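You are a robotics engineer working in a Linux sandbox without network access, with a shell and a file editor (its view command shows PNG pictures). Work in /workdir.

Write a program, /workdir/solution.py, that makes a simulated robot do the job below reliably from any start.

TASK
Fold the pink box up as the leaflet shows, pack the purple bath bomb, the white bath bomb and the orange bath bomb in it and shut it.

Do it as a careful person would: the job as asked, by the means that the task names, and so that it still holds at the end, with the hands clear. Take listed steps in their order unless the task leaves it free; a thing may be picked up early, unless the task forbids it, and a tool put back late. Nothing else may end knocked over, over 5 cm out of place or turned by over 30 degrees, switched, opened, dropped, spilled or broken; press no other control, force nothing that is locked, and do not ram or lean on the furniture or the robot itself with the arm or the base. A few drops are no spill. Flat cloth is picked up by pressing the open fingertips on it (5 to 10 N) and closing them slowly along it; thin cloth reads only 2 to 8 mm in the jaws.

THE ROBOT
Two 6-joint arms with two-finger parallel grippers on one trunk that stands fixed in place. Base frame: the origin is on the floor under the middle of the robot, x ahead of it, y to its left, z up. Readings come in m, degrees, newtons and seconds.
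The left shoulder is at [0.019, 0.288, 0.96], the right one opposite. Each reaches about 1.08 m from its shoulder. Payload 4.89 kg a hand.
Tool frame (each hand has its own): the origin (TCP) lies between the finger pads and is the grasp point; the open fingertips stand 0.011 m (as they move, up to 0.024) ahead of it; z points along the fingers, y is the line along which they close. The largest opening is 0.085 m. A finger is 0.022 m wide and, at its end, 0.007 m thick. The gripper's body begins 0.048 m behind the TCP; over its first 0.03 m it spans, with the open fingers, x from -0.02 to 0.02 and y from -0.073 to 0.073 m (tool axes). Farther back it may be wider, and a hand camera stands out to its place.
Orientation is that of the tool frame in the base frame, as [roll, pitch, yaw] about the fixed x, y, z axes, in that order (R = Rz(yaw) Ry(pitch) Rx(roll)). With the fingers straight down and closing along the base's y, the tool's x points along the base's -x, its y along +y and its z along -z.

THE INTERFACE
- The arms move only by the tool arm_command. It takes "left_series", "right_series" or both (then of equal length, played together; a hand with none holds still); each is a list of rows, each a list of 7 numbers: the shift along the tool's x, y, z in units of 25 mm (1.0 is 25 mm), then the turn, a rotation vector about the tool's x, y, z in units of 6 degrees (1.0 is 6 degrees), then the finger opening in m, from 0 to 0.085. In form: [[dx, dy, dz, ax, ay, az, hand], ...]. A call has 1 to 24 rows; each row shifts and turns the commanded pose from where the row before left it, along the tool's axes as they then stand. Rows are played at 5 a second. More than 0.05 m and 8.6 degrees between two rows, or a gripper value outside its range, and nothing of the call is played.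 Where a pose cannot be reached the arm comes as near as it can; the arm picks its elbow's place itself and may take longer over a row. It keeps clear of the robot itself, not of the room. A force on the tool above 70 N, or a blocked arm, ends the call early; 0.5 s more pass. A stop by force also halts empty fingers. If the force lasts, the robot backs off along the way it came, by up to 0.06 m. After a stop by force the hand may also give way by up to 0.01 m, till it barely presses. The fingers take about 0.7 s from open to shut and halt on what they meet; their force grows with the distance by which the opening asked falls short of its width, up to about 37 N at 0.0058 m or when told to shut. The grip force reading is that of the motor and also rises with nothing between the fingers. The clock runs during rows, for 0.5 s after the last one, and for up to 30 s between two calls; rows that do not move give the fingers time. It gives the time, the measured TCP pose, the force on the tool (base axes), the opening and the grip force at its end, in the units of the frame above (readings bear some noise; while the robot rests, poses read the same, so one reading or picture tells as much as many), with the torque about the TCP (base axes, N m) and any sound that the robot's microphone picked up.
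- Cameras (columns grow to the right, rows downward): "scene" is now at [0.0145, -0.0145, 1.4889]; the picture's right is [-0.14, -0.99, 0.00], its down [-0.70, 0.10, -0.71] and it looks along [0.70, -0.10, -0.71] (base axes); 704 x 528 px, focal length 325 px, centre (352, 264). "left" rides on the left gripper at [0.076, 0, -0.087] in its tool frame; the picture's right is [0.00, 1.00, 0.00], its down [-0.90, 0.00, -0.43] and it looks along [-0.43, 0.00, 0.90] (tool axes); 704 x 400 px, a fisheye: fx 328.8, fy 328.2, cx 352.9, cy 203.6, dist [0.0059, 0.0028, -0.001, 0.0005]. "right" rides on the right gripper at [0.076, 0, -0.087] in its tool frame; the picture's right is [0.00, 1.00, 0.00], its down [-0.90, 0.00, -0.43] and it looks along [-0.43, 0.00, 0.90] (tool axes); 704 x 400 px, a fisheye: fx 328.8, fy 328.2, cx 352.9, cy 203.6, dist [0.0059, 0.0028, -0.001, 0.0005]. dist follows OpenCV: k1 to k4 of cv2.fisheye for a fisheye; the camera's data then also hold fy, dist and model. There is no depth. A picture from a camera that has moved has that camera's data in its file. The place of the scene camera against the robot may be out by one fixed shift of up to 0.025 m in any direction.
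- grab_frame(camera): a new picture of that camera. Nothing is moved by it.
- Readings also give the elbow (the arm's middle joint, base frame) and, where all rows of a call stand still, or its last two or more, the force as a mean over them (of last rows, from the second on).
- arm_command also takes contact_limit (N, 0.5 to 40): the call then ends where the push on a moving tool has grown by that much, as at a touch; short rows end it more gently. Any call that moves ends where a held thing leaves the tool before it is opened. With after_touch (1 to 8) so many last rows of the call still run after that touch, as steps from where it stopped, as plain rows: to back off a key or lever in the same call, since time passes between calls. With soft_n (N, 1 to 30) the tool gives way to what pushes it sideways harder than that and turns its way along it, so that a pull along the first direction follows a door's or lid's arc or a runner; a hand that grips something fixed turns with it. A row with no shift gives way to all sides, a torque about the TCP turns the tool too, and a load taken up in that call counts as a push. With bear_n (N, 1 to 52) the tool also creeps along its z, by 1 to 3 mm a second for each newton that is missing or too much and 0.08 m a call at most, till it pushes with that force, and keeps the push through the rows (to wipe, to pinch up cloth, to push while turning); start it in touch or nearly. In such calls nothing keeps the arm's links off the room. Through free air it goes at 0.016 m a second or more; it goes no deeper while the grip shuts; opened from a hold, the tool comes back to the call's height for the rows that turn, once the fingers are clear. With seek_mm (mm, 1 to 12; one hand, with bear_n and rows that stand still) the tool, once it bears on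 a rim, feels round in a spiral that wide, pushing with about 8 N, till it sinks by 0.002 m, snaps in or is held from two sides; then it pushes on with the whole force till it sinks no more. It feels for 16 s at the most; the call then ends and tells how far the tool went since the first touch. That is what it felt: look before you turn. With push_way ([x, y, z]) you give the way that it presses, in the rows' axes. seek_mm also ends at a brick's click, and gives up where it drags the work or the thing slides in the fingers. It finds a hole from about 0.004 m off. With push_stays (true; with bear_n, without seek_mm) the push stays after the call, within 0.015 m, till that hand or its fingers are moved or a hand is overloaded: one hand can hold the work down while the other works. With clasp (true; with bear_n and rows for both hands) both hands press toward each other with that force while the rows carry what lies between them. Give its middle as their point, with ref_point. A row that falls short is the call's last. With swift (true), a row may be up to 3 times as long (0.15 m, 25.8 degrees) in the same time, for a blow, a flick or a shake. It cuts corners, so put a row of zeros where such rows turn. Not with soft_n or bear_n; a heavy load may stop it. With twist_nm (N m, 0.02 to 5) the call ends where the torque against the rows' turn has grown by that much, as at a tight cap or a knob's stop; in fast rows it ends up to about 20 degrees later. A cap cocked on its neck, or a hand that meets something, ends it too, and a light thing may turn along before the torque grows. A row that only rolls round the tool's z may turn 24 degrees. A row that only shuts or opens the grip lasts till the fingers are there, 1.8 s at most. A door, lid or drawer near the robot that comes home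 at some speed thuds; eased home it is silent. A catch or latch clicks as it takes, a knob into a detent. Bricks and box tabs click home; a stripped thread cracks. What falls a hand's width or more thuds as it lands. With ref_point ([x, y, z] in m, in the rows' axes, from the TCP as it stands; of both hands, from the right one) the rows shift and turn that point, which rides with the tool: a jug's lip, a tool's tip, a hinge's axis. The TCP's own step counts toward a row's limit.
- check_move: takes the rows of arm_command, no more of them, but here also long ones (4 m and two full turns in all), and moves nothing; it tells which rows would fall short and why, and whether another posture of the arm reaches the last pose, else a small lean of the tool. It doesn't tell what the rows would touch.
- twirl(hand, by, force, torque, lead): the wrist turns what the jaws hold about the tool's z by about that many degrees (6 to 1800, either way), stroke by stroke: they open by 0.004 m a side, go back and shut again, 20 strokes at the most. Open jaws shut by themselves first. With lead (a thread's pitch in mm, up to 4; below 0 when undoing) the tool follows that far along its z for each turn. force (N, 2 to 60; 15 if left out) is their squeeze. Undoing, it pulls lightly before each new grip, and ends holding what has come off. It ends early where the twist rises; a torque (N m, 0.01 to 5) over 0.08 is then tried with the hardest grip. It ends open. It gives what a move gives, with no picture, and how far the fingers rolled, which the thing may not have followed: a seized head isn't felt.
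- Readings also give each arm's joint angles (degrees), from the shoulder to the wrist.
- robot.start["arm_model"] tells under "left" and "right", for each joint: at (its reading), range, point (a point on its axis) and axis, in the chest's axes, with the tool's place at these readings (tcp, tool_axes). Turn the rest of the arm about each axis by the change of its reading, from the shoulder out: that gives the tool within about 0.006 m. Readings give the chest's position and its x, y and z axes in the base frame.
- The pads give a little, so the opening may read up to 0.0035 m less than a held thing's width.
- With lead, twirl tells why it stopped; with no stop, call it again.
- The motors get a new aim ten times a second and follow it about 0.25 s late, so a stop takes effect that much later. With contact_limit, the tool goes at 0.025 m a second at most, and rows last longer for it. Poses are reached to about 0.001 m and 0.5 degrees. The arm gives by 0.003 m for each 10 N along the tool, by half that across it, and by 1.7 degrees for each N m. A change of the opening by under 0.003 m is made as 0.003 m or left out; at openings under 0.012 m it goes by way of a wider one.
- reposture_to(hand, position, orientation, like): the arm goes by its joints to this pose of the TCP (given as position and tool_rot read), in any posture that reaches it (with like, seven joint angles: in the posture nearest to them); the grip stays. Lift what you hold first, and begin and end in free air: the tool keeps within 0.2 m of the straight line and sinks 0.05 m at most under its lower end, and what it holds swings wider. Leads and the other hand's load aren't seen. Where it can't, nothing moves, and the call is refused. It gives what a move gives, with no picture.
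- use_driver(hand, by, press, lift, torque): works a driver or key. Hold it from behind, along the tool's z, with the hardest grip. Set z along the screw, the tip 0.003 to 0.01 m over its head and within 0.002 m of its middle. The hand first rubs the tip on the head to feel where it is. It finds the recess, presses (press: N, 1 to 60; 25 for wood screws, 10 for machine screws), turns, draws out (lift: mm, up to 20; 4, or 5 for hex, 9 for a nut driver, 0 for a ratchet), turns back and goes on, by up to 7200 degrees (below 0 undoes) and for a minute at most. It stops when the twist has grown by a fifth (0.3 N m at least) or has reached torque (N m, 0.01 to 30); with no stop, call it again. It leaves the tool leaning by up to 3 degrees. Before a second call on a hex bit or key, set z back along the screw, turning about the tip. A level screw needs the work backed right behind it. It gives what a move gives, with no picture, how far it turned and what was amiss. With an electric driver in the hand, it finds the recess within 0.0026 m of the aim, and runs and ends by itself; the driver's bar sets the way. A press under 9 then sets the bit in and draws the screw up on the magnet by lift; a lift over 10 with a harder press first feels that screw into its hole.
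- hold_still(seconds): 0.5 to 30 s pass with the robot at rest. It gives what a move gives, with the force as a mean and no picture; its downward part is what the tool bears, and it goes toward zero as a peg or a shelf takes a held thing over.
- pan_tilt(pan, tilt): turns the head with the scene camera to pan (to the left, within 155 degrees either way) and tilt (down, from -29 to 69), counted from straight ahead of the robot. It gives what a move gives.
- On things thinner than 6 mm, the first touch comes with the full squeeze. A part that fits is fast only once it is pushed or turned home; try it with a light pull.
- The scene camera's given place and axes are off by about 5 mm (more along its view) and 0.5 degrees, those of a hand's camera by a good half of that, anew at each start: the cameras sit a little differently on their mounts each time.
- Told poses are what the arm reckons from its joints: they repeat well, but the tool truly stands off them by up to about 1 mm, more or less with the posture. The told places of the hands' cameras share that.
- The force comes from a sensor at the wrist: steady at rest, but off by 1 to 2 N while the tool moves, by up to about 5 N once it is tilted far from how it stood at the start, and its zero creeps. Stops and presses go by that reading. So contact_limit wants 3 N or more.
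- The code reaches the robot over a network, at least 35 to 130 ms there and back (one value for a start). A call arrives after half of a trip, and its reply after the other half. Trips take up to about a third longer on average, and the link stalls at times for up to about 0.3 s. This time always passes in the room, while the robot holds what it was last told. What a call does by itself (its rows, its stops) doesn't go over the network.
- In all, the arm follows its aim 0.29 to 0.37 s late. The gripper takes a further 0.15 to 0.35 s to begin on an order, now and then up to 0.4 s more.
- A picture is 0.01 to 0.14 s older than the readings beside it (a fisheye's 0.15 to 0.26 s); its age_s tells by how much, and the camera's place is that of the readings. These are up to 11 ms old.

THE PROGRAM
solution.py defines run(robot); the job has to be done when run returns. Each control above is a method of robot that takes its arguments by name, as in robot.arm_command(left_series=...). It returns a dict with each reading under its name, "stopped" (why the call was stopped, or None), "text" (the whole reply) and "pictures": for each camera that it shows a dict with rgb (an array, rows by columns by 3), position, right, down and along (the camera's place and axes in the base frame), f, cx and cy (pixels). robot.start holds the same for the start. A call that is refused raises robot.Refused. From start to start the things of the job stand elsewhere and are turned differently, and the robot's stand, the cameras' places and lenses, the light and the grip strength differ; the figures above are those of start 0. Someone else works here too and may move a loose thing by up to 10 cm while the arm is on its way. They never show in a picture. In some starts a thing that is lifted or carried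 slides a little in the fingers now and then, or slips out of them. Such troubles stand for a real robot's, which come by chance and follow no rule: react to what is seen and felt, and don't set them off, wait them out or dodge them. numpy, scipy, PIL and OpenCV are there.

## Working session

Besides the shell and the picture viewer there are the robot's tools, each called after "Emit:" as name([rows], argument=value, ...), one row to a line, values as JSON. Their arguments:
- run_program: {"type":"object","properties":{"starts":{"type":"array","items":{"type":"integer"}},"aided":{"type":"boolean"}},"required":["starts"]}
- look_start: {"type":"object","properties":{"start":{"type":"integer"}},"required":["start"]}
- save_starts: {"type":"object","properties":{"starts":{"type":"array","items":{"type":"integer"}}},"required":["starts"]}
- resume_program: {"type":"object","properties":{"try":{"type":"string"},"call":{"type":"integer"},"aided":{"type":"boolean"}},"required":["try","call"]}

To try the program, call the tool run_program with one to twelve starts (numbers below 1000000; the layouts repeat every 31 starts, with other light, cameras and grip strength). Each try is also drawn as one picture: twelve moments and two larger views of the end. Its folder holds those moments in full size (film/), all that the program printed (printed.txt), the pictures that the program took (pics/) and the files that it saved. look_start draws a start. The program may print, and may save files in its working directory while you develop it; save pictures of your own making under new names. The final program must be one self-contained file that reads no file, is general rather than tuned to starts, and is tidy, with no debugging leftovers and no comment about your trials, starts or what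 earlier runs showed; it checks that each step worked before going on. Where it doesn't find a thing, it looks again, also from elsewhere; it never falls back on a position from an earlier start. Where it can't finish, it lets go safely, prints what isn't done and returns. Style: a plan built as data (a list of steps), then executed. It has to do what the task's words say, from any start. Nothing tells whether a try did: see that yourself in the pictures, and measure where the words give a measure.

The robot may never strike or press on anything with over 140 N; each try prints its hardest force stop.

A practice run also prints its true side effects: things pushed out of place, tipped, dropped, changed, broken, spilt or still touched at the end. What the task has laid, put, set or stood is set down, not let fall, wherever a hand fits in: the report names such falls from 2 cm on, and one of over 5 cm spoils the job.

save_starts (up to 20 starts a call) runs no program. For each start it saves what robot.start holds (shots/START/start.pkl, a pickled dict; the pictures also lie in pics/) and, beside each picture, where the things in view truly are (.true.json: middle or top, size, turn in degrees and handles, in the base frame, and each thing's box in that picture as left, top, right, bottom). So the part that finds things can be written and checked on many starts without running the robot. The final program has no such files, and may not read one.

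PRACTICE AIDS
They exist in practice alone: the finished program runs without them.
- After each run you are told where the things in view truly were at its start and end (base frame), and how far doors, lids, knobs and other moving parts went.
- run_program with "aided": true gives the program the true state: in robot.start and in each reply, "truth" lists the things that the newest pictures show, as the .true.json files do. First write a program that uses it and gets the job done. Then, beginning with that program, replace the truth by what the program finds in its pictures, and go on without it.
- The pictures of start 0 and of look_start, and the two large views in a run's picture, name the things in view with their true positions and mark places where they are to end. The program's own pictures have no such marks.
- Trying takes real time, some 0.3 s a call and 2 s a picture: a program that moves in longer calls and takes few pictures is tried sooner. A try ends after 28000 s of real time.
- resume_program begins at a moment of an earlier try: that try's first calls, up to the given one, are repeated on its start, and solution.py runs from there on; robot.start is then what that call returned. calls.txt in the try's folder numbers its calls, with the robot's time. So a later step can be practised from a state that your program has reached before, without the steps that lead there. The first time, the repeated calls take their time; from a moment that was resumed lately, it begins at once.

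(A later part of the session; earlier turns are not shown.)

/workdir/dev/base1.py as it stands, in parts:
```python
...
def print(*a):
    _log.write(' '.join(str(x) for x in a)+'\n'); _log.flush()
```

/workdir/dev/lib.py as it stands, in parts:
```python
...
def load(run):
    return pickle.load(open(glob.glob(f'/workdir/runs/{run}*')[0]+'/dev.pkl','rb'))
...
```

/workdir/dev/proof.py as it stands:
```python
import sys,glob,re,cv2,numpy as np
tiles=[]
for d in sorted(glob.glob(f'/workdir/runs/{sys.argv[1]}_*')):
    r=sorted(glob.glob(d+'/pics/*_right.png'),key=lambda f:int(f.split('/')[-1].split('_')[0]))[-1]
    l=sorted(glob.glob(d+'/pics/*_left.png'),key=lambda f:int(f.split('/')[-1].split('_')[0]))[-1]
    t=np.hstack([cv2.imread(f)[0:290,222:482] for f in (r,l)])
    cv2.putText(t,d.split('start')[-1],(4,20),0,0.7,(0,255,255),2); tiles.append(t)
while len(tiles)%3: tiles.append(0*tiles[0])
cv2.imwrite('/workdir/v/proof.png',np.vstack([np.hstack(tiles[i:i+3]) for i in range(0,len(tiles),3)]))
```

View /workdir/v/proof.png

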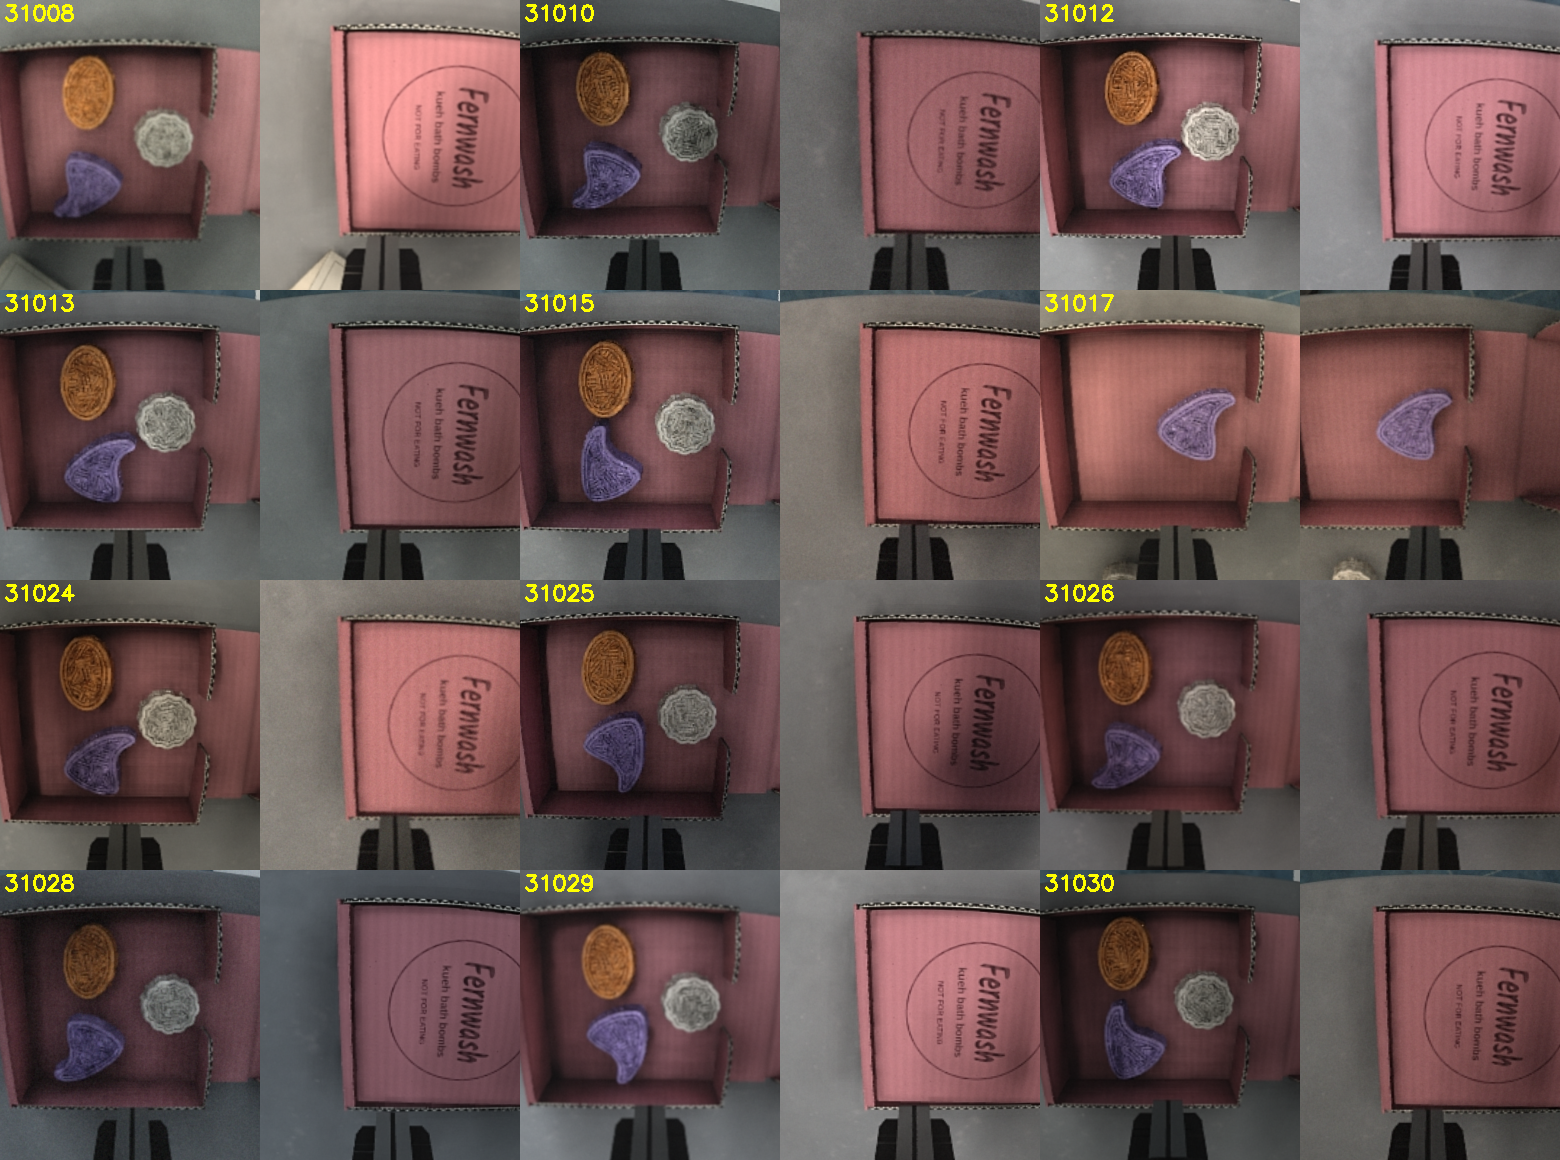

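Emit:
run_program(starts=[62009,62011,62014,62016,62017,62018,62019,62027,62003,62010,62024,62029])

```text
start 62009: the program ran to its end; ended at 700 s after 279 calls; force stops 0; side effects: none; picture: runs/071_start62009/film.png
truly, at the start (base frame, m): pink box middle [0.763, 0.135, 0.741], turned -2.0 degrees; purple bath bomb middle [0.791, -0.183, 0.75], turned -126.0 degrees; pink box inside top [0.763, 0.137, 0.743], turned -2.0 degrees; white bath bomb middle [0.922, -0.153, 0.751], turned 119.0 degrees; orange bath bomb middle [0.956, 0.01, 0.75], turned 85.0 degrees; pink box left back ear middle [0.66, 0.251, 0.741], turned to 0.0 degrees (shut 90.0, open 0.0); pink box left side middle [0.656, 0.14, 0.741], turned to -0.0 degrees (shut 90.0, open 0.0); pink box back wall middle [0.767, 0.248, 0.741], turned to -0.0 degrees (shut 90.0, open 0.0); pink box left lid wing middle [0.675, 0.362, 0.741], turned to 0.0 degrees (shut 90.0, open 0.0); pink box lid middle [0.771, 0.354, 0.741], turned to 0.0 degrees (shut 90.0, open 0.0); pink box right back ear middle [0.874, 0.243, 0.741], turned to 0.0 degrees (shut 90.0, open 0.0); pink box left front ear middle [0.651, 0.027, 0.741], turned to -0.0 degrees (shut 90.0, open 0.0); pink box right lid wing middle [0.868, 0.354, 0.741], turned to 0.0 degrees (shut 90.0, open 0.0); pink box right side middle [0.87, 0.131, 0.741], turned to -0.0 degrees (shut 90.0, open 0.0); pink box lid flap middle [0.776, 0.457, 0.741], turned to 0.0 degrees (shut 90.0, open 0.0); pink box front wall middle [0.758, 0.023, 0.741], turned to -0.0 degrees (shut 90.0, open 0.0)
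truly, at the end (base frame, m): pink box inside top [0.73, 0.109, 0.743], turned 0.0 degrees; pink box left back ear middle [0.676, 0.19, 0.767], turned to 89.9 degrees (shut 90.0, open 0.0); pink box back wall middle [0.729, 0.194, 0.767], turned to 90.4 degrees (shut 90.0, open 0.0); pink box left lid wing middle [0.652, 0.109, 0.769], turned to 87.9 degrees (shut 90.0, open 0.0); pink box left side middle [0.648, 0.107, 0.767], turned to 89.5 degrees (shut 90.0, open 0.0); pink box lid middle [0.73, 0.112, 0.789], turned to 92.2 degrees (shut 90.0, open 0.0)
truly, parts that move: pink box left back ear turns from 90 (shut) to 0 (open) degrees: 0 at the start, -39.3 to 152.4 on the way, 89.9 at the end; pink box left side turns from 90 (shut) to 0 (open) degrees: -0 at the start, -0 to 149.4 on the way, 89.5 at the end; pink box back wall turns from 90 (shut) to 0 (open) degrees: -0 at the start, -0.2 to 90.5 on the way, 90.4 at the end; pink box left lid wing turns from 90 (shut) to 0 (open) degrees: 0 at the start, 0 to 101.9 on the way, 87.9 at the end; pink box lid turns from 90 (shut) to 0 (open) degrees: 0 at the start, -0.4 to 92.2 on the way, 92.2 at the end; pink box right back ear turns from 90 (shut) to 0 (open) degrees: 0 at the start, -27.9 to 150.8 on the way, 89.9 at the end; pink box left front ear turns from 90 (shut) to 0 (open) degrees: -0 at the start, -39.3 to 154.7 on the way, 89.6 at the end; pink box right lid wing turns from 90 (shut) to 0 (open) degrees: 0 at the start, 0 to 155.8 on the way, 90.8 at the end
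While trying to pack the purple bath bomb: the fingers missed the purple bath bomb.
The box is folded, packed and shut.

start 62011: the program ran to its end; ended at 716 s after 294 calls; force stops 0; side effects: none; picture: runs/071_start62011/film.png
truly, at the start (base frame, m): pink box middle [0.748, 0.088, 0.741], turned -6.0 degrees; purple bath bomb middle [0.782, -0.209, 0.75], turned -96.0 degrees; pink box inside top [0.748, 0.089, 0.743], turned -6.0 degrees; white bath bomb middle [0.961, -0.151, 0.751], turned 79.0 degrees; orange bath bomb middle [0.663, -0.204, 0.75], turned -48.0 degrees; pink box left back ear middle [0.654, 0.21, 0.741], turned to 0.0 degrees (shut 90.0, open 0.0); pink box left lid wing middle [0.676, 0.32, 0.741], turned to 0.0 degrees (shut 90.0, open 0.0); pink box back wall middle [0.76, 0.199, 0.741], turned to -0.0 degrees (shut 90.0, open 0.0); pink box lid middle [0.772, 0.306, 0.741], turned to 0.0 degrees (shut 90.0, open 0.0); pink box left side middle [0.641, 0.099, 0.741], turned to -0.0 degrees (shut 90.0, open 0.0); pink box lid flap middle [0.783, 0.408, 0.741], turned to 0.0 degrees (shut 90.0, open 0.0); pink box right lid wing middle [0.868, 0.299, 0.741], turned to 0.0 degrees (shut 90.0, open 0.0); pink box right back ear middle [0.866, 0.187, 0.741], turned to 0.0 degrees (shut 90.0, open 0.0); pink box right side middle [0.854, 0.076, 0.741], turned to -0.0 degrees (shut 90.0, open 0.0); pink box left front ear middle [0.629, -0.012, 0.741], turned to -0.0 degrees (shut 90.0, open 0.0); pink box front wall middle [0.736, -0.024, 0.741], turned to -0.0 degrees (shut 90.0, open 0.0)
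truly, at the end (base frame, m): pink box inside top [0.692, 0.078, 0.743], turned 0.0 degrees; pink box left back ear middle [0.639, 0.16, 0.767], turned to 89.9 degrees (shut 90.0, open 0.0); pink box back wall middle [0.692, 0.162, 0.767], turned to 90.4 degrees (shut 90.0, open 0.0); pink box lid middle [0.692, 0.081, 0.789], turned to 92.2 degrees (shut 90.0, open 0.0); pink box left lid wing middle [0.614, 0.079, 0.769], turned to 87.9 degrees (shut 90.0, open 0.0); pink box left side middle [0.61, 0.076, 0.767], turned to 89.5 degrees (shut 90.0, open 0.0)
truly, parts that move: pink box left back ear turns from 90 (shut) to 0 (open) degrees: 0 at the start, -39.3 to 153.3 on the way, 89.9 at the end; pink box left lid wing turns from 90 (shut) to 0 (open) degrees: 0 at the start, 0 to 103.2 on the way, 87.9 at the end; pink box back wall turns from 90 (shut) to 0 (open) degrees: -0 at the start, -0.2 to 90.4 on the way, 90.4 at the end; pink box lid turns from 90 (shut) to 0 (open) degrees: 0 at the start, -0.4 to 92.2 on the way, 92.2 at the end; pink box left side turns from 90 (shut) to 0 (open) degrees: -0 at the start, -0 to 149.4 on the way, 89.5 at the end; pink box lid flap turns from 90 (shut) to 0 (open) degrees: 0 at the start, 0 to 165.3 on the way, 98.8 at the end; pink box right lid wing turns from 90 (shut) to 0 (open) degrees: 0 at the start, 0 to 156.8 on the way, 93.4 at the end; pink box right back ear turns from 90 (shut) to 0 (open) degrees: 0 at the start, -27.9 to 150.8 on the way, 89.9 at the end
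While trying to crease the near wing: the near wing slipped off the finger.
The box is folded, packed and shut.

start 62014: the program ran to its end; ended at 731 s after 296 calls; force stops 0; side effects: none; picture: runs/071_start62014/film.png
truly, at the start (base frame, m): pink box middle [0.794, 0.028, 0.741], turned -11.0 degrees; purple bath bomb middle [0.94, -0.248, 0.75], turned -114.0 degrees; pink box inside top [0.794, 0.029, 0.743], turned -11.0 degrees; white bath bomb middle [0.837, -0.309, 0.751], turned -56.0 degrees; orange bath bomb middle [0.992, -0.067, 0.75], turned 179.0 degrees; pink box left back ear middle [0.71, 0.158, 0.741], turned to 0.0 degrees (shut 90.0, open 0.0); pink box left side middle [0.689, 0.048, 0.741], turned to -0.0 degrees (shut 90.0, open 0.0); pink box left front ear middle [0.667, -0.062, 0.741], turned to -0.0 degrees (shut 90.0, open 0.0); pink box left lid wing middle [0.742, 0.265, 0.741], turned to 0.0 degrees (shut 90.0, open 0.0); pink box inner wall middle [0.761, -0.139, 0.741], turned to -0.0 degrees (shut 90.0, open 0.0); pink box wall top middle [0.767, -0.111, 0.741], turned to -0.0 degrees (shut 90.0, open 0.0); pink box back wall middle [0.815, 0.138, 0.741], turned to -0.0 degrees (shut 90.0, open 0.0); pink box front wall middle [0.772, -0.083, 0.741], turned to -0.0 degrees (shut 90.0, open 0.0); pink box lid middle [0.836, 0.243, 0.741], turned to 0.0 degrees (shut 90.0, open 0.0)
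truly, at the end (base frame, m): pink box inside top [0.744, 0.046, 0.743], turned 0.0 degrees; pink box left back ear middle [0.691, 0.127, 0.767], turned to 89.9 degrees (shut 90.0, open 0.0)
truly, parts that move: pink box left back ear turns from 90 (shut) to 0 (open) degrees: 0 at the start, -30.4 to 153.8 on the way, 89.9 at the end; pink box left side turns from 90 (shut) to 0 (open) degrees: -0 at the start, -0 to 147.4 on the way, 89.5 at the end; pink box left front ear turns from 90 (shut) to 0 (open) degrees: -0 at the start, -30.5 to 156.2 on the way, 89.6 at the end; pink box left lid wing turns from 90 (shut) to 0 (open) degrees: 0 at the start, 0 to 103.5 on the way, 87.9 at the end; pink box inner wall turns from 90 (shut) to 0 (open) degrees: -0 at the start, -0 to 134.5 on the way, 97.8 at the end; pink box wall top turns from 90 (shut) to 0 (open) degrees: -0 at the start, -0.3 to 82.4 on the way, 81.3 at the end; pink box back wall turns from 90 (shut) to 0 (open) degrees: -0 at the start, -3.1 to 90.5 on the way, 90.5 at the end; pink box front wall turns from 90 (shut) to 0 (open) degrees: -0 at the start, -0.5 to 90.6 on the way, 89.5 at the end
While trying to crease the near wing: the near wing slipped off the finger.
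While trying to fold up the far wing: the far wing slipped off the finger.
The box is folded, packed and shut.

start 62016: the program ran to its end; ended at 688 s after 265 calls; force stops 0; side effects: none; picture: runs/071_start62016/film.png
truly, at the start (base frame, m): pink box middle [0.816, 0.159, 0.741], turned -7.0 degrees; purple bath bomb middle [0.677, -0.168, 0.75], turned -170.0 degrees; pink box inside top [0.817, 0.161, 0.743], turned -7.0 degrees; white bath bomb middle [0.764, -0.14, 0.751], turned 59.0 degrees; orange bath bomb middle [0.943, -0.099, 0.75], turned -33.0 degrees; pink box left side middle [0.71, 0.173, 0.741], turned to -0.0 degrees (shut 90.0, open 0.0); pink box left front ear middle [0.696, 0.061, 0.741], turned to -0.0 degrees (shut 90.0, open 0.0); pink box left back ear middle [0.724, 0.284, 0.741], turned to 0.0 degrees (shut 90.0, open 0.0); pink box left lid wing middle [0.748, 0.392, 0.741], turned to 0.0 degrees (shut 90.0, open 0.0); pink box front wall middle [0.803, 0.048, 0.741], turned to -0.0 degrees (shut 90.0, open 0.0); pink box back wall middle [0.83, 0.271, 0.741], turned to -0.0 degrees (shut 90.0, open 0.0); pink box wall top middle [0.799, 0.019, 0.741], turned to -0.0 degrees (shut 90.0, open 0.0); pink box inner wall middle [0.795, -0.009, 0.741], turned to -0.0 degrees (shut 90.0, open 0.0)
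truly, at the end (base frame, m): pink box inside top [0.73, 0.125, 0.743], turned -2.0 degrees; pink box left back ear middle [0.68, 0.208, 0.767], turned to 89.9 degrees (shut 90.0, open 0.0); pink box back wall middle [0.733, 0.209, 0.767], turned to 90.4 degrees (shut 90.0, open 0.0); pink box left lid wing middle [0.652, 0.128, 0.769], turned to 87.9 degrees (shut 90.0, open 0.0); pink box left side middle [0.648, 0.126, 0.767], turned to 89.5 degrees (shut 90.0, open 0.0); pink box lid middle [0.73, 0.128, 0.789], turned to 92.2 degrees (shut 90.0, open 0.0)
truly, parts that move: pink box left side turns from 90 (shut) to 0 (open) degrees: -0 at the start, -0 to 150 on the way, 89.5 at the end; pink box left front ear turns from 90 (shut) to 0 (open) degrees: -0 at the start, -41.5 to 156 on the way, 89.6 at the end; pink box left back ear turns from 90 (shut) to 0 (open) degrees: 0 at the start, -41.4 to 152 on the way, 89.9 at the end; pink box left lid wing turns from 90 (shut) to 0 (open) degrees: 0 at the start, 0 to 98.5 on the way, 87.9 at the end; pink box front wall turns from 90 (shut) to 0 (open) degrees: -0 at the start, -0.3 to 90.6 on the way, 89.5 at the end; pink box back wall turns from 90 (shut) to 0 (open) degrees: -0 at the start, -0.2 to 90.5 on the way, 90.4 at the end; pink box wall top turns from 90 (shut) to 0 (open) degrees: -0 at the start, -0.3 to 81.9 on the way, 81 at the end; pink box inner wall turns from 90 (shut) to 0 (open) degrees: -0 at the start, -0 to 135.2 on the way, 98.1 at the end
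The box is folded, packed and shut.

start 62017: the program ran to its end; ended at 780 s after 316 calls; force stops 0; side effects: none; picture: runs/071_start62017/film.png
truly, at the start (base frame, m): pink box middle [0.78, 0.194, 0.741], turned -30.0 degrees; purple bath bomb middle [0.668, -0.111, 0.75], turned 120.0 degrees; pink box inside top [0.781, 0.196, 0.743], turned -30.0 degrees; white bath bomb middle [0.815, -0.081, 0.751], turned -9.0 degrees; orange bath bomb middle [0.579, -0.035, 0.75], turned 62.0 degrees; pink box left side middle [0.688, 0.248, 0.741], turned to 0.0 degrees (shut 90.0, open 0.0); pink box inner wall middle [0.694, 0.048, 0.741], turned to -0.0 degrees (shut 90.0, open 0.0); pink box left front ear middle [0.631, 0.151, 0.741], turned to -0.0 degrees (shut 90.0, open 0.0); pink box wall top middle [0.709, 0.072, 0.741], turned to -0.0 degrees (shut 90.0, open 0.0); pink box left back ear middle [0.744, 0.345, 0.741], turned to 0.0 degrees (shut 90.0, open 0.0); pink box right front ear middle [0.816, 0.043, 0.741], turned to -0.0 degrees (shut 90.0, open 0.0); pink box front wall middle [0.723, 0.097, 0.741], turned to -0.0 degrees (shut 90.0, open 0.0); leaflet middle [1.039, -0.112, 0.873], turned -136.0 degrees; pink box left lid wing middle [0.809, 0.435, 0.741], turned to 0.0 degrees (shut 90.0, open 0.0); pink box back wall middle [0.837, 0.291, 0.741], turned to -0.0 degrees (shut 90.0, open 0.0)
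truly, at the end (base frame, m): pink box inside top [0.617, 0.064, 0.743], turned -39.0 degrees; pink box left back ear middle [0.627, 0.161, 0.767], turned to 89.9 degrees (shut 90.0, open 0.0); pink box left lid wing middle [0.557, 0.113, 0.769], turned to 87.9 degrees (shut 90.0, open 0.0); pink box left side middle [0.553, 0.114, 0.767], turned to 89.5 degrees (shut 90.0, open 0.0); pink box back wall middle [0.671, 0.129, 0.767], turned to 90.4 degrees (shut 90.0, open 0.0); pink box lid middle [0.619, 0.066, 0.789], turned to 92.1 degrees (shut 90.0, open 0.0)
truly, parts that move: pink box left side turns from 90 (shut) to 0 (open) degrees: 0 at the start, 0 to 148.3 on the way, 89.5 at the end; pink box inner wall turns from 90 (shut) to 0 (open) degrees: -0 at the start, -0 to 136.7 on the way, 97.9 at the end; pink box left front ear turns from 90 (shut) to 0 (open) degrees: -0 at the start, -34.4 to 157.9 on the way, 89.6 at the end; pink box wall top turns from 90 (shut) to 0 (open) degrees: -0 at the start, -0.3 to 82.1 on the way, 81.2 at the end; pink box left back ear turns from 90 (shut) to 0 (open) degrees: 0 at the start, -34.4 to 152 on the way, 89.9 at the end; pink box right front ear turns from 90 (shut) to 0 (open) degrees: -0 at the start, -28.1 to 156.8 on the way, 89.6 at the end; pink box front wall turns from 90 (shut) to 0 (open) degrees: -0 at the start, -0.8 to 90.6 on the way, 89.5 at the end; pink box left lid wing turns from 90 (shut) to 0 (open) degrees: 0 at the start, 0 to 100.6 on the way, 87.9 at the end
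While trying to fold up the far wing: the far wing slipped off the finger.
The box is folded, packed and shut.

start 62018: the program ran to its end; ended at 705 s after 277 calls; force stops 0; side effects: none; picture: runs/071_start62018/film.png
truly, at the start (base frame, m): pink box middle [0.772, 0.1, 0.741], turned -11.0 degrees; purple bath bomb middle [0.935, -0.133, 0.75], turned 13.0 degrees; pink box inside top [0.772, 0.102, 0.743], turned -11.0 degrees; white bath bomb middle [0.68, -0.22, 0.751], turned -55.0 degrees; orange bath bomb middle [0.778, -0.24, 0.75], turned -51.0 degrees; pink box left side middle [0.667, 0.121, 0.741], turned to -0.0 degrees (shut 90.0, open 0.0); pink box left back ear middle [0.689, 0.231, 0.741], turned to 0.0 degrees (shut 90.0, open 0.0); pink box left front ear middle [0.645, 0.011, 0.741], turned to -0.0 degrees (shut 90.0, open 0.0); pink box left lid wing middle [0.721, 0.337, 0.741], turned to 0.0 degrees (shut 90.0, open 0.0); pink box back wall middle [0.794, 0.21, 0.741], turned to -0.0 degrees (shut 90.0, open 0.0); pink box front wall middle [0.75, -0.01, 0.741], turned to -0.0 degrees (shut 90.0, open 0.0); pink box lid middle [0.815, 0.315, 0.741], turned to 0.0 degrees (shut 90.0, open 0.0); pink box wall top middle [0.744, -0.038, 0.741], turned to -0.0 degrees (shut 90.0, open 0.0); pink box inner wall middle [0.739, -0.066, 0.741], turned to -0.0 degrees (shut 90.0, open 0.0); pink box right side middle [0.877, 0.079, 0.741], turned to -0.0 degrees (shut 90.0, open 0.0); pink box right back ear middle [0.899, 0.189, 0.741], turned to 0.0 degrees (shut 90.0, open 0.0)
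truly, at the end (base frame, m): pink box inside top [0.725, 0.041, 0.743], turned 1.0 degrees; pink box back wall middle [0.723, 0.125, 0.767], turned to 90.3 degrees (shut 90.0, open 0.0); pink box left lid wing middle [0.647, 0.04, 0.769], turned to 87.9 degrees (shut 90.0, open 0.0); pink box left side middle [0.643, 0.038, 0.767], turned to 89.5 degrees (shut 90.0, open 0.0); pink box wall top middle [0.726, -0.045, 0.793], turned to 81.9 degrees (shut 90.0, open 0.0); pink box lid middle [0.725, 0.044, 0.789], turned to 92.3 degrees (shut 90.0, open 0.0)
truly, parts that move: pink box left side turns from 90 (shut) to 0 (open) degrees: -0 at the start, -0 to 150.2 on the way, 89.5 at the end; pink box left back ear turns from 90 (shut) to 0 (open) degrees: 0 at the start, -42.4 to 153 on the way, 89.8 at the end; pink box left front ear turns from 90 (shut) to 0 (open) degrees: -0 at the start, -42.4 to 155.6 on the way, 89.6 at the end; pink box left lid wing turns from 90 (shut) to 0 (open) degrees: 0 at the start, 0 to 101.5 on the way, 87.9 at the end; pink box back wall turns from 90 (shut) to 0 (open) degrees: -0 at the start, -2 to 90.5 on the way, 90.3 at the end; pink box front wall turns from 90 (shut) to 0 (open) degrees: -0 at the start, -0.7 to 90.6 on the way, 89.5 at the end; pink box lid turns from 90 (shut) to 0 (open) degrees: 0 at the start, -0.4 to 92.3 on the way, 92.3 at the end; pink box wall top turns from 90 (shut) to 0 (open) degrees: -0 at the start, -0.3 to 82.8 on the way, 81.9 at the end
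The box is folded, packed and shut.

start 62019: the program ran to its end; ended at 731 s after 297 calls; force stops 0; side effects: none; picture: runs/071_start62019/film.png
truly, at the start (base frame, m): pink box middle [0.783, 0.106, 0.741], turned -33.0 degrees; purple bath bomb middle [0.814, -0.211, 0.75], turned -100.0 degrees; pink box inside top [0.784, 0.107, 0.743], turned -33.0 degrees; white bath bomb middle [0.953, -0.046, 0.751], turned -176.0 degrees; orange bath bomb middle [0.964, 0.025, 0.75], turned 163.0 degrees; pink box left side middle [0.694, 0.165, 0.741], turned to -0.0 degrees (shut 90.0, open 0.0); pink box left front ear middle [0.632, 0.071, 0.741], turned to -0.0 degrees (shut 90.0, open 0.0); pink box left back ear middle [0.755, 0.258, 0.741], turned to 0.0 degrees (shut 90.0, open 0.0); pink box inner wall middle [0.69, -0.036, 0.741], turned to -0.0 degrees (shut 90.0, open 0.0); pink box wall top middle [0.705, -0.012, 0.741], turned to -0.0 degrees (shut 90.0, open 0.0); pink box front wall middle [0.721, 0.012, 0.741], turned to -0.0 degrees (shut 90.0, open 0.0); pink box back wall middle [0.845, 0.199, 0.741], turned to -0.0 degrees (shut 90.0, open 0.0); pink box left lid wing middle [0.825, 0.345, 0.741], turned to 0.0 degrees (shut 90.0, open 0.0); pink box right front ear middle [0.81, -0.047, 0.741], turned to -0.0 degrees (shut 90.0, open 0.0); pink box right side middle [0.872, 0.047, 0.741], turned to -0.0 degrees (shut 90.0, open 0.0); pink box lid middle [0.904, 0.289, 0.741], turned to 0.0 degrees (shut 90.0, open 0.0)
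truly, at the end (base frame, m): pink box inside top [0.742, 0.094, 0.743], turned -2.0 degrees; pink box left back ear middle [0.692, 0.178, 0.767], turned to 89.9 degrees (shut 90.0, open 0.0); pink box back wall middle [0.745, 0.179, 0.767], turned to 90.4 degrees (shut 90.0, open 0.0); pink box left lid wing middle [0.664, 0.098, 0.769], turned to 87.9 degrees (shut 90.0, open 0.0); pink box left side middle [0.66, 0.096, 0.767], turned to 89.5 degrees (shut 90.0, open 0.0); pink box lid middle [0.742, 0.097, 0.789], turned to 92.1 degrees (shut 90.0, open 0.0)
truly, parts that move: pink box left side turns from 90 (shut) to 0 (open) degrees: -0 at the start, -0 to 150.1 on the way, 89.5 at the end; pink box left front ear turns from 90 (shut) to 0 (open) degrees: -0 at the start, -42 to 155.2 on the way, 89.6 at the end; pink box left back ear turns from 90 (shut) to 0 (open) degrees: 0 at the start, -41.9 to 151.9 on the way, 89.9 at the end; pink box inner wall turns from 90 (shut) to 0 (open) degrees: -0 at the start, -0 to 137.5 on the way, 98.3 at the end; pink box wall top turns from 90 (shut) to 0 (open) degrees: -0 at the start, -0.4 to 81.8 on the way, 80.8 at the end; pink box front wall turns from 90 (shut) to 0 (open) degrees: -0 at the start, -0.7 to 90.6 on the way, 89.5 at the end; pink box back wall turns from 90 (shut) to 0 (open) degrees: -0 at the start, -0.2 to 90.5 on the way, 90.4 at the end; pink box left lid wing turns from 90 (shut) to 0 (open) degrees: 0 at the start, 0 to 102 on the way, 87.9 at the end
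The box is folded, packed and shut.

start 62027: the program ran to its end; ended at 709 s after 275 calls; force stops 0; side effects: none; picture: runs/071_start62027/film.png
truly, at the start (base frame, m): pink box middle [0.85, 0.187, 0.741], turned -7.0 degrees; purple bath bomb middle [0.747, -0.163, 0.75], turned 111.0 degrees; pink box inside top [0.851, 0.189, 0.743], turned -7.0 degrees; white bath bomb middle [0.838, -0.108, 0.751], turned -85.0 degrees; orange bath bomb middle [0.888, -0.204, 0.75], turned -48.0 degrees; pink box left side middle [0.744, 0.2, 0.741], turned to -0.0 degrees (shut 90.0, open 0.0); pink box left back ear middle [0.758, 0.311, 0.741], turned to 0.0 degrees (shut 90.0, open 0.0); pink box left front ear middle [0.73, 0.089, 0.741], turned to -0.0 degrees (shut 90.0, open 0.0); pink box left lid wing middle [0.781, 0.42, 0.741], turned to 0.0 degrees (shut 90.0, open 0.0); pink box back wall middle [0.864, 0.299, 0.741], turned to -0.0 degrees (shut 90.0, open 0.0); pink box front wall middle [0.837, 0.076, 0.741], turned to -0.0 degrees (shut 90.0, open 0.0); pink box wall top middle [0.833, 0.047, 0.741], turned to -0.0 degrees (shut 90.0, open 0.0); pink box inner wall middle [0.83, 0.019, 0.741], turned to -0.0 degrees (shut 90.0, open 0.0); pink box lid middle [0.877, 0.405, 0.741], turned to 0.0 degrees (shut 90.0, open 0.0)
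truly, at the end (base frame, m): pink box inside top [0.737, 0.091, 0.743], turned 0.0 degrees; pink box left back ear middle [0.684, 0.172, 0.767], turned to 89.8 degrees (shut 90.0, open 0.0); pink box back wall middle [0.737, 0.175, 0.767], turned to 90.3 degrees (shut 90.0, open 0.0); pink box left lid wing middle [0.659, 0.091, 0.769], turned to 87.9 degrees (shut 90.0, open 0.0); pink box left side middle [0.655, 0.089, 0.767], turned to 89.5 degrees (shut 90.0, open 0.0); pink box lid middle [0.737, 0.094, 0.789], turned to 92.2 degrees (shut 90.0, open 0.0)
truly, parts that move: pink box left side turns from 90 (shut) to 0 (open) degrees: -0 at the start, -0 to 149.8 on the way, 89.5 at the end; pink box left back ear turns from 90 (shut) to 0 (open) degrees: 0 at the start, -40.8 to 150.8 on the way, 89.8 at the end; pink box left front ear turns from 90 (shut) to 0 (open) degrees: -0 at the start, -40.9 to 158.4 on the way, 89.6 at the end; pink box left lid wing turns from 90 (shut) to 0 (open) degrees: 0 at the start, 0 to 101.1 on the way, 87.9 at the end; pink box back wall turns from 90 (shut) to 0 (open) degrees: -0 at the start, -0.2 to 90.5 on the way, 90.3 at the end; pink box front wall turns from 90 (shut) to 0 (open) degrees: -0 at the start, -0.2 to 90.6 on the way, 89.5 at the end; pink box wall top turns from 90 (shut) to 0 (open) degrees: -0 at the start, -0.4 to 85.6 on the way, 83.8 at the end; pink box inner wall turns from 90 (shut) to 0 (open) degrees: -0 at the start, -0 to 134.5 on the way, 95.4 at the end
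The box is folded, packed and shut.

start 62003: the program ran to its end; ended at 710 s after 284 calls; force stops 0; side effects: none; picture: runs/071_start62003/film.png
truly, at the start (base frame, m): pink box middle [0.759, 0.107, 0.741], turned 25.0 degrees; purple bath bomb middle [0.726, -0.166, 0.75], turned 56.0 degrees; pink box inside top [0.759, 0.109, 0.743], turned 25.0 degrees; white bath bomb middle [0.632, -0.119, 0.751], turned 132.0 degrees; orange bath bomb middle [0.874, -0.141, 0.75], turned 18.0 degrees; pink box lid middle [0.667, 0.306, 0.741], turned to 0.0 degrees (shut 90.0, open 0.0); pink box right lid wing middle [0.754, 0.35, 0.741], turned to 0.0 degrees (shut 90.0, open 0.0); pink box back wall middle [0.712, 0.209, 0.741], turned to -0.0 degrees (shut 90.0, open 0.0); pink box left lid wing middle [0.578, 0.269, 0.741], turned to 0.0 degrees (shut 90.0, open 0.0); pink box lid flap middle [0.624, 0.399, 0.741], turned to 0.0 degrees (shut 90.0, open 0.0); pink box right back ear middle [0.81, 0.254, 0.741], turned to 0.0 degrees (shut 90.0, open 0.0); pink box left back ear middle [0.615, 0.164, 0.741], turned to 0.0 degrees (shut 90.0, open 0.0); pink box right side middle [0.857, 0.152, 0.741], turned to -0.0 degrees (shut 90.0, open 0.0); pink box left side middle [0.662, 0.062, 0.741], turned to -0.0 degrees (shut 90.0, open 0.0); pink box left front ear middle [0.71, -0.04, 0.741], turned to -0.0 degrees (shut 90.0, open 0.0); pink box front wall middle [0.807, 0.006, 0.741], turned to -0.0 degrees (shut 90.0, open 0.0)
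truly, at the end (base frame, m): pink box inside top [0.688, 0.126, 0.743], turned 3.0 degrees; pink box back wall middle [0.684, 0.21, 0.767], turned to 90.4 degrees (shut 90.0, open 0.0); pink box lid middle [0.688, 0.129, 0.789], turned to 92.1 degrees (shut 90.0, open 0.0); pink box left lid wing middle [0.611, 0.122, 0.769], turned to 87.9 degrees (shut 90.0, open 0.0); pink box left side middle [0.607, 0.12, 0.767], turned to 89.5 degrees (shut 90.0, open 0.0)
truly, parts that move: pink box lid turns from 90 (shut) to 0 (open) degrees: 0 at the start, -0.4 to 92.1 on the way, 92.1 at the end; pink box right lid wing turns from 90 (shut) to 0 (open) degrees: 0 at the start, 0 to 156.3 on the way, 93.2 at the end; pink box back wall turns from 90 (shut) to 0 (open) degrees: -0 at the start, -0.2 to 90.5 on the way, 90.4 at the end; pink box left lid wing turns from 90 (shut) to 0 (open) degrees: 0 at the start, 0 to 103.9 on the way, 87.9 at the end; pink box lid flap turns from 90 (shut) to 0 (open) degrees: 0 at the start, 0 to 165.1 on the way, 98.7 at the end; pink box right back ear turns from 90 (shut) to 0 (open) degrees: 0 at the start, -27.9 to 149.8 on the way, 89.9 at the end; pink box left back ear turns from 90 (shut) to 0 (open) degrees: 0 at the start, -34.8 to 151.4 on the way, 89.9 at the end; pink box right side turns from 90 (shut) to 0 (open) degrees: -0 at the start, -0 to 146.7 on the way, 90.1 at the end
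The box is folded, packed and shut.

start 62010: the program ran to its end; ended at 753 s after 301 calls; force stops 0; side effects: none; picture: runs/071_start62010/film.png
truly, at the start (base frame, m): pink box middle [0.724, 0.169, 0.741], turned 12.0 degrees; purple bath bomb middle [0.798, -0.346, 0.75], turned -81.0 degrees; pink box inside top [0.724, 0.17, 0.743], turned 12.0 degrees; white bath bomb middle [0.812, -0.122, 0.751], turned -112.0 degrees; orange bath bomb middle [1.031, -0.076, 0.75], turned 29.0 degrees; pink box left back ear middle [0.597, 0.256, 0.741], turned to 0.0 degrees (shut 90.0, open 0.0); pink box left lid wing middle [0.584, 0.367, 0.741], turned to 0.0 degrees (shut 90.0, open 0.0); pink box back wall middle [0.701, 0.279, 0.741], turned to -0.0 degrees (shut 90.0, open 0.0); pink box left side middle [0.619, 0.147, 0.741], turned to -0.0 degrees (shut 90.0, open 0.0); pink box lid middle [0.679, 0.383, 0.741], turned to 0.0 degrees (shut 90.0, open 0.0); pink box lid flap middle [0.659, 0.484, 0.741], turned to 0.0 degrees (shut 90.0, open 0.0); pink box right back ear middle [0.806, 0.3, 0.741], turned to 0.0 degrees (shut 90.0, open 0.0); pink box right lid wing middle [0.774, 0.406, 0.741], turned to 0.0 degrees (shut 90.0, open 0.0); pink box left front ear middle [0.642, 0.037, 0.741], turned to -0.0 degrees (shut 90.0, open 0.0); pink box right side middle [0.829, 0.191, 0.741], turned to -0.0 degrees (shut 90.0, open 0.0); pink box front wall middle [0.747, 0.059, 0.741], turned to -0.0 degrees (shut 90.0, open 0.0)
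truly, at the end (base frame, m): pink box inside top [0.7, 0.151, 0.743], turned 5.0 degrees; pink box left back ear middle [0.64, 0.227, 0.767], turned to 90.7 degrees (shut 90.0, open 0.0); pink box back wall middle [0.693, 0.235, 0.767], turned to 90.3 degrees (shut 90.0, open 0.0); pink box lid middle [0.7, 0.154, 0.789], turned to 92.2 degrees (shut 90.0, open 0.0); pink box left lid wing middle [0.623, 0.145, 0.769], turned to 87.9 degrees (shut 90.0, open 0.0); pink box left side middle [0.619, 0.142, 0.767], turned to 89.5 degrees (shut 90.0, open 0.0)
truly, parts that move: pink box left back ear turns from 90 (shut) to 0 (open) degrees: 0 at the start, -45.2 to 154.1 on the way, 90.7 at the end; pink box left lid wing turns from 90 (shut) to 0 (open) degrees: 0 at the start, 0 to 102.8 on the way, 87.9 at the end; pink box back wall turns from 90 (shut) to 0 (open) degrees: -0 at the start, -3 to 90.5 on the way, 90.3 at the end; pink box left side turns from 90 (shut) to 0 (open) degrees: -0 at the start, -0 to 150.9 on the way, 89.5 at the end; pink box lid turns from 90 (shut) to 0 (open) degrees: 0 at the start, -0.4 to 92.2 on the way, 92.2 at the end; pink box lid flap turns from 90 (shut) to 0 (open) degrees: 0 at the start, 0 to 164 on the way, 98 at the end; pink box right back ear turns from 90 (shut) to 0 (open) degrees: 0 at the start, -27.9 to 150.5 on the way, 89.8 at the end; pink box right lid wing turns from 90 (shut) to 0 (open) degrees: 0 at the start, 0 to 156.1 on the way, 89.3 at the end
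While trying to fold up the near side: the near side slipped off the finger.
While trying to fold in the near back ear: the near back ear stands at only 3 degrees.
The box is folded, packed and shut.

start 62024: the program ran to its end; ended at 699 s after 280 calls; force stops 0; side effects: none; picture: runs/071_start62024/film.png
truly, at the start (base frame, m): pink box middle [0.817, 0.117, 0.741], turned 14.0 degrees; purple bath bomb middle [0.767, -0.193, 0.75], turned 148.0 degrees; pink box inside top [0.817, 0.119, 0.743], turned 14.0 degrees; white bath bomb middle [0.867, -0.189, 0.751], turned 2.0 degrees; orange bath bomb middle [0.962, -0.205, 0.75], turned -37.0 degrees; pink box left lid wing middle [0.669, 0.31, 0.741], turned to 0.0 degrees (shut 90.0, open 0.0); pink box left back ear middle [0.686, 0.2, 0.741], turned to 0.0 degrees (shut 90.0, open 0.0); pink box lid middle [0.763, 0.33, 0.741], turned to 0.0 degrees (shut 90.0, open 0.0); pink box back wall middle [0.79, 0.226, 0.741], turned to -0.0 degrees (shut 90.0, open 0.0); pink box lid flap middle [0.738, 0.429, 0.741], turned to 0.0 degrees (shut 90.0, open 0.0); pink box left side middle [0.713, 0.091, 0.741], turned to -0.0 degrees (shut 90.0, open 0.0); pink box right lid wing middle [0.856, 0.357, 0.741], turned to 0.0 degrees (shut 90.0, open 0.0); pink box right back ear middle [0.893, 0.252, 0.741], turned to 0.0 degrees (shut 90.0, open 0.0); pink box right side middle [0.921, 0.144, 0.741], turned to -0.0 degrees (shut 90.0, open 0.0); pink box left front ear middle [0.741, -0.018, 0.741], turned to -0.0 degrees (shut 90.0, open 0.0)
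truly, at the end (base frame, m): pink box inside top [0.707, 0.097, 0.743], turned 3.0 degrees; pink box left back ear middle [0.65, 0.176, 0.767], turned to 89.8 degrees (shut 90.0, open 0.0); pink box back wall middle [0.703, 0.182, 0.767], turned to 90.3 degrees (shut 90.0, open 0.0); pink box left lid wing middle [0.63, 0.094, 0.769], turned to 87.9 degrees (shut 90.0, open 0.0); pink box lid middle [0.707, 0.1, 0.789], turned to 92.2 degrees (shut 90.0, open 0.0); pink box left side middle [0.626, 0.091, 0.767], turned to 89.5 degrees (shut 90.0, open 0.0)
truly, parts that move: pink box left lid wing turns from 90 (shut) to 0 (open) degrees: 0 at the start, 0 to 101.9 on the way, 87.9 at the end; pink box left back ear turns from 90 (shut) to 0 (open) degrees: 0 at the start, -33.7 to 151.2 on the way, 89.8 at the end; pink box lid turns from 90 (shut) to 0 (open) degrees: 0 at the start, -0.4 to 92.2 on the way, 92.2 at the end; pink box back wall turns from 90 (shut) to 0 (open) degrees: -0 at the start, -0.3 to 90.5 on the way, 90.3 at the end; pink box lid flap turns from 90 (shut) to 0 (open) degrees: 0 at the start, 0 to 165.5 on the way, 99 at the end; pink box left side turns from 90 (shut) to 0 (open) degrees: -0 at the start, -0 to 148.1 on the way, 89.5 at the end; pink box right lid wing turns from 90 (shut) to 0 (open) degrees: 0 at the start, 0 to 156.6 on the way, 93.3 at the end; pink box right back ear turns from 90 (shut) to 0 (open) degrees: 0 at the start, -27.2 to 148.9 on the way, 89.8 at the end
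The box is folded, packed and shut.

start 62029: the program ran to its end; ended at 735 s after 305 calls; force stops 0; side effects: none; picture: runs/071_start62029/film.png
truly, at the start (base frame, m): pink box middle [0.735, 0.131, 0.741], turned 9.0 degrees; purple bath bomb middle [0.912, -0.14, 0.75], turned -11.0 degrees; pink box inside top [0.735, 0.133, 0.743], turned 9.0 degrees; white bath bomb middle [0.836, -0.152, 0.751], turned 87.0 degrees; orange bath bomb middle [0.933, 0.023, 0.75], turned -145.0 degrees; pink box left lid wing middle [0.605, 0.336, 0.741], turned to 0.0 degrees (shut 90.0, open 0.0); pink box left back ear middle [0.612, 0.225, 0.741], turned to 0.0 degrees (shut 90.0, open 0.0); pink box lid middle [0.701, 0.348, 0.741], turned to 0.0 degrees (shut 90.0, open 0.0); pink box back wall middle [0.717, 0.242, 0.741], turned to -0.0 degrees (shut 90.0, open 0.0); pink box left side middle [0.629, 0.115, 0.741], turned to -0.0 degrees (shut 90.0, open 0.0); pink box lid flap middle [0.685, 0.449, 0.741], turned to 0.0 degrees (shut 90.0, open 0.0); pink box right lid wing middle [0.796, 0.366, 0.741], turned to 0.0 degrees (shut 90.0, open 0.0); pink box right back ear middle [0.823, 0.258, 0.741], turned to 0.0 degrees (shut 90.0, open 0.0); pink box left front ear middle [0.647, 0.004, 0.741], turned to -0.0 degrees (shut 90.0, open 0.0); pink box inner wall middle [0.761, -0.036, 0.741], turned to -0.0 degrees (shut 90.0, open 0.0); pink box right side middle [0.841, 0.148, 0.741], turned to -0.0 degrees (shut 90.0, open 0.0)
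truly, at the end (base frame, m): pink box inside top [0.71, 0.12, 0.743], turned 2.0 degrees; pink box left back ear middle [0.653, 0.199, 0.767], turned to 89.9 degrees (shut 90.0, open 0.0); pink box back wall middle [0.706, 0.204, 0.767], turned to 90.4 degrees (shut 90.0, open 0.0); pink box left lid wing middle [0.632, 0.117, 0.769], turned to 87.9 degrees (shut 90.0, open 0.0); pink box lid middle [0.71, 0.123, 0.789], turned to 92.1 degrees (shut 90.0, open 0.0); pink box left side middle [0.628, 0.115, 0.767], turned to 89.5 degrees (shut 90.0, open 0.0)
truly, parts that move: pink box left lid wing turns from 90 (shut) to 0 (open) degrees: 0 at the start, 0 to 102.4 on the way, 87.9 at the end; pink box left back ear turns from 90 (shut) to 0 (open) degrees: 0 at the start, -32.7 to 153.7 on the way, 89.9 at the end; pink box lid turns from 90 (shut) to 0 (open) degrees: 0 at the start, -0.4 to 92.1 on the way, 92.1 at the end; pink box back wall turns from 90 (shut) to 0 (open) degrees: -0 at the start, -2.6 to 90.5 on the way, 90.4 at the end; pink box left side turns from 90 (shut) to 0 (open) degrees: -0 at the start, -0 to 147.9 on the way, 89.5 at the end; pink box lid flap turns from 90 (shut) to 0 (open) degrees: 0 at the start, 0 to 166 on the way, 99.2 at the end; pink box right lid wing turns from 90 (shut) to 0 (open) degrees: 0 at the start, 0 to 156.5 on the way, 91.1 at the end; pink box right back ear turns from 90 (shut) to 0 (open) degrees: 0 at the start, -27.9 to 149.5 on the way, 89.9 at the end
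While trying to crease the near wing: the near wing slipped off the finger.
While trying to crease the near wing: the near wing slipped off the finger.
The box is folded, packed and shut.
```

```bash
cd /workdir && cp -r src dev/src_071 && cp solution.py dev/solution_071.py && python3 dev/proof.py 071 && ls runs/071_start62009/pics/*.png | xargs -n1 basename | tail -22 | tr '\n' ' '
```

```text
179_left.png 191_left.png 206_left.png 220_left.png 224_right.png 231_scene.png 233_left.png 236_right.png 242_right.png 249_right.png 251_right.png 257_right.png 264_right.png 266_right.png 268_right.png 278_right.png 284_right.png 290_right.png 292_right.png 299_left.png 308_left.png 324_left.png 
```

View /workdir/v/proof.png

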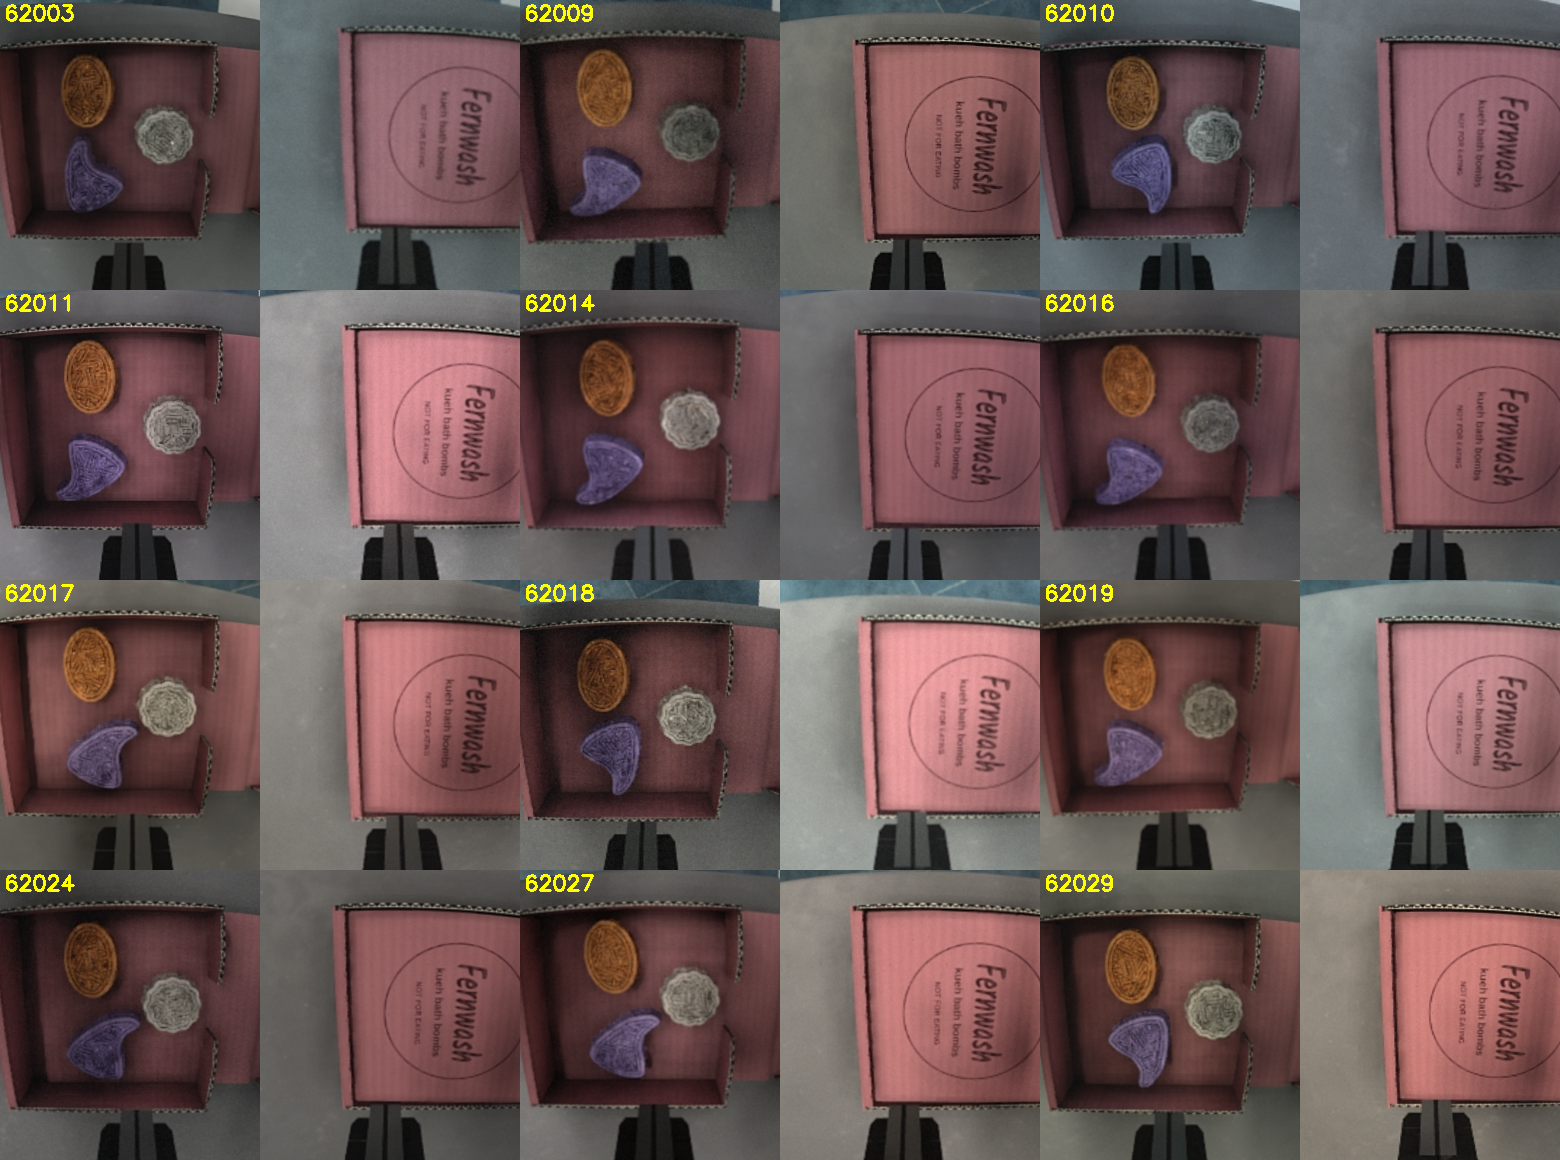

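```bash
cd /workdir && ls runs/071_start62010/pics/*.png | xargs -n1 basename | sed -n 8,26p | tr '\n' ' '; python3 - <<'E'
import json,glob
import numpy as np
from PIL import Image, ImageDraw
a='/workdir/runs/071_start62009/pics/'; b='/workdir/runs/071_start62010/pics/'
for n in ('224_right','236_right'): print(n,json.load(open(a+n+'.json'))['position'])
L=sorted(glob.glob(b+'*_left.png'))
L=[f for f in L if 60<int(f.split('/')[-1][:3])<150]
fs=[a+'224_right.png',a+'236_right.png']+L[:6]
m=Image.new('RGB',(528*2,300*4))
for i,f in enumerate(fs):
    im=Image.open(f).convert('RGB').resize((528,300)); ImageDraw.Draw(im).text((60,5),f.split('start')[1],fill='yellow'); m.paste(im,((i%2)*528,(i//2)*300))
m.save('/workdir/v/m.png')
E
```

```text
019_right.png 021_right.png 024_right.png 026_scene.png 027_scene.png 039_left.png 048_left.png 068_left.png 092_left.png 108_left.png 118_left.png 128_left.png 138_left.png 147_left.png 161_left.png 170_left.png 180_right.png 189_right.png 201_right.png 224_right [0.7364, -0.1938, 0.9623]
236_right [0.8151, -0.2325, 0.9632]
```

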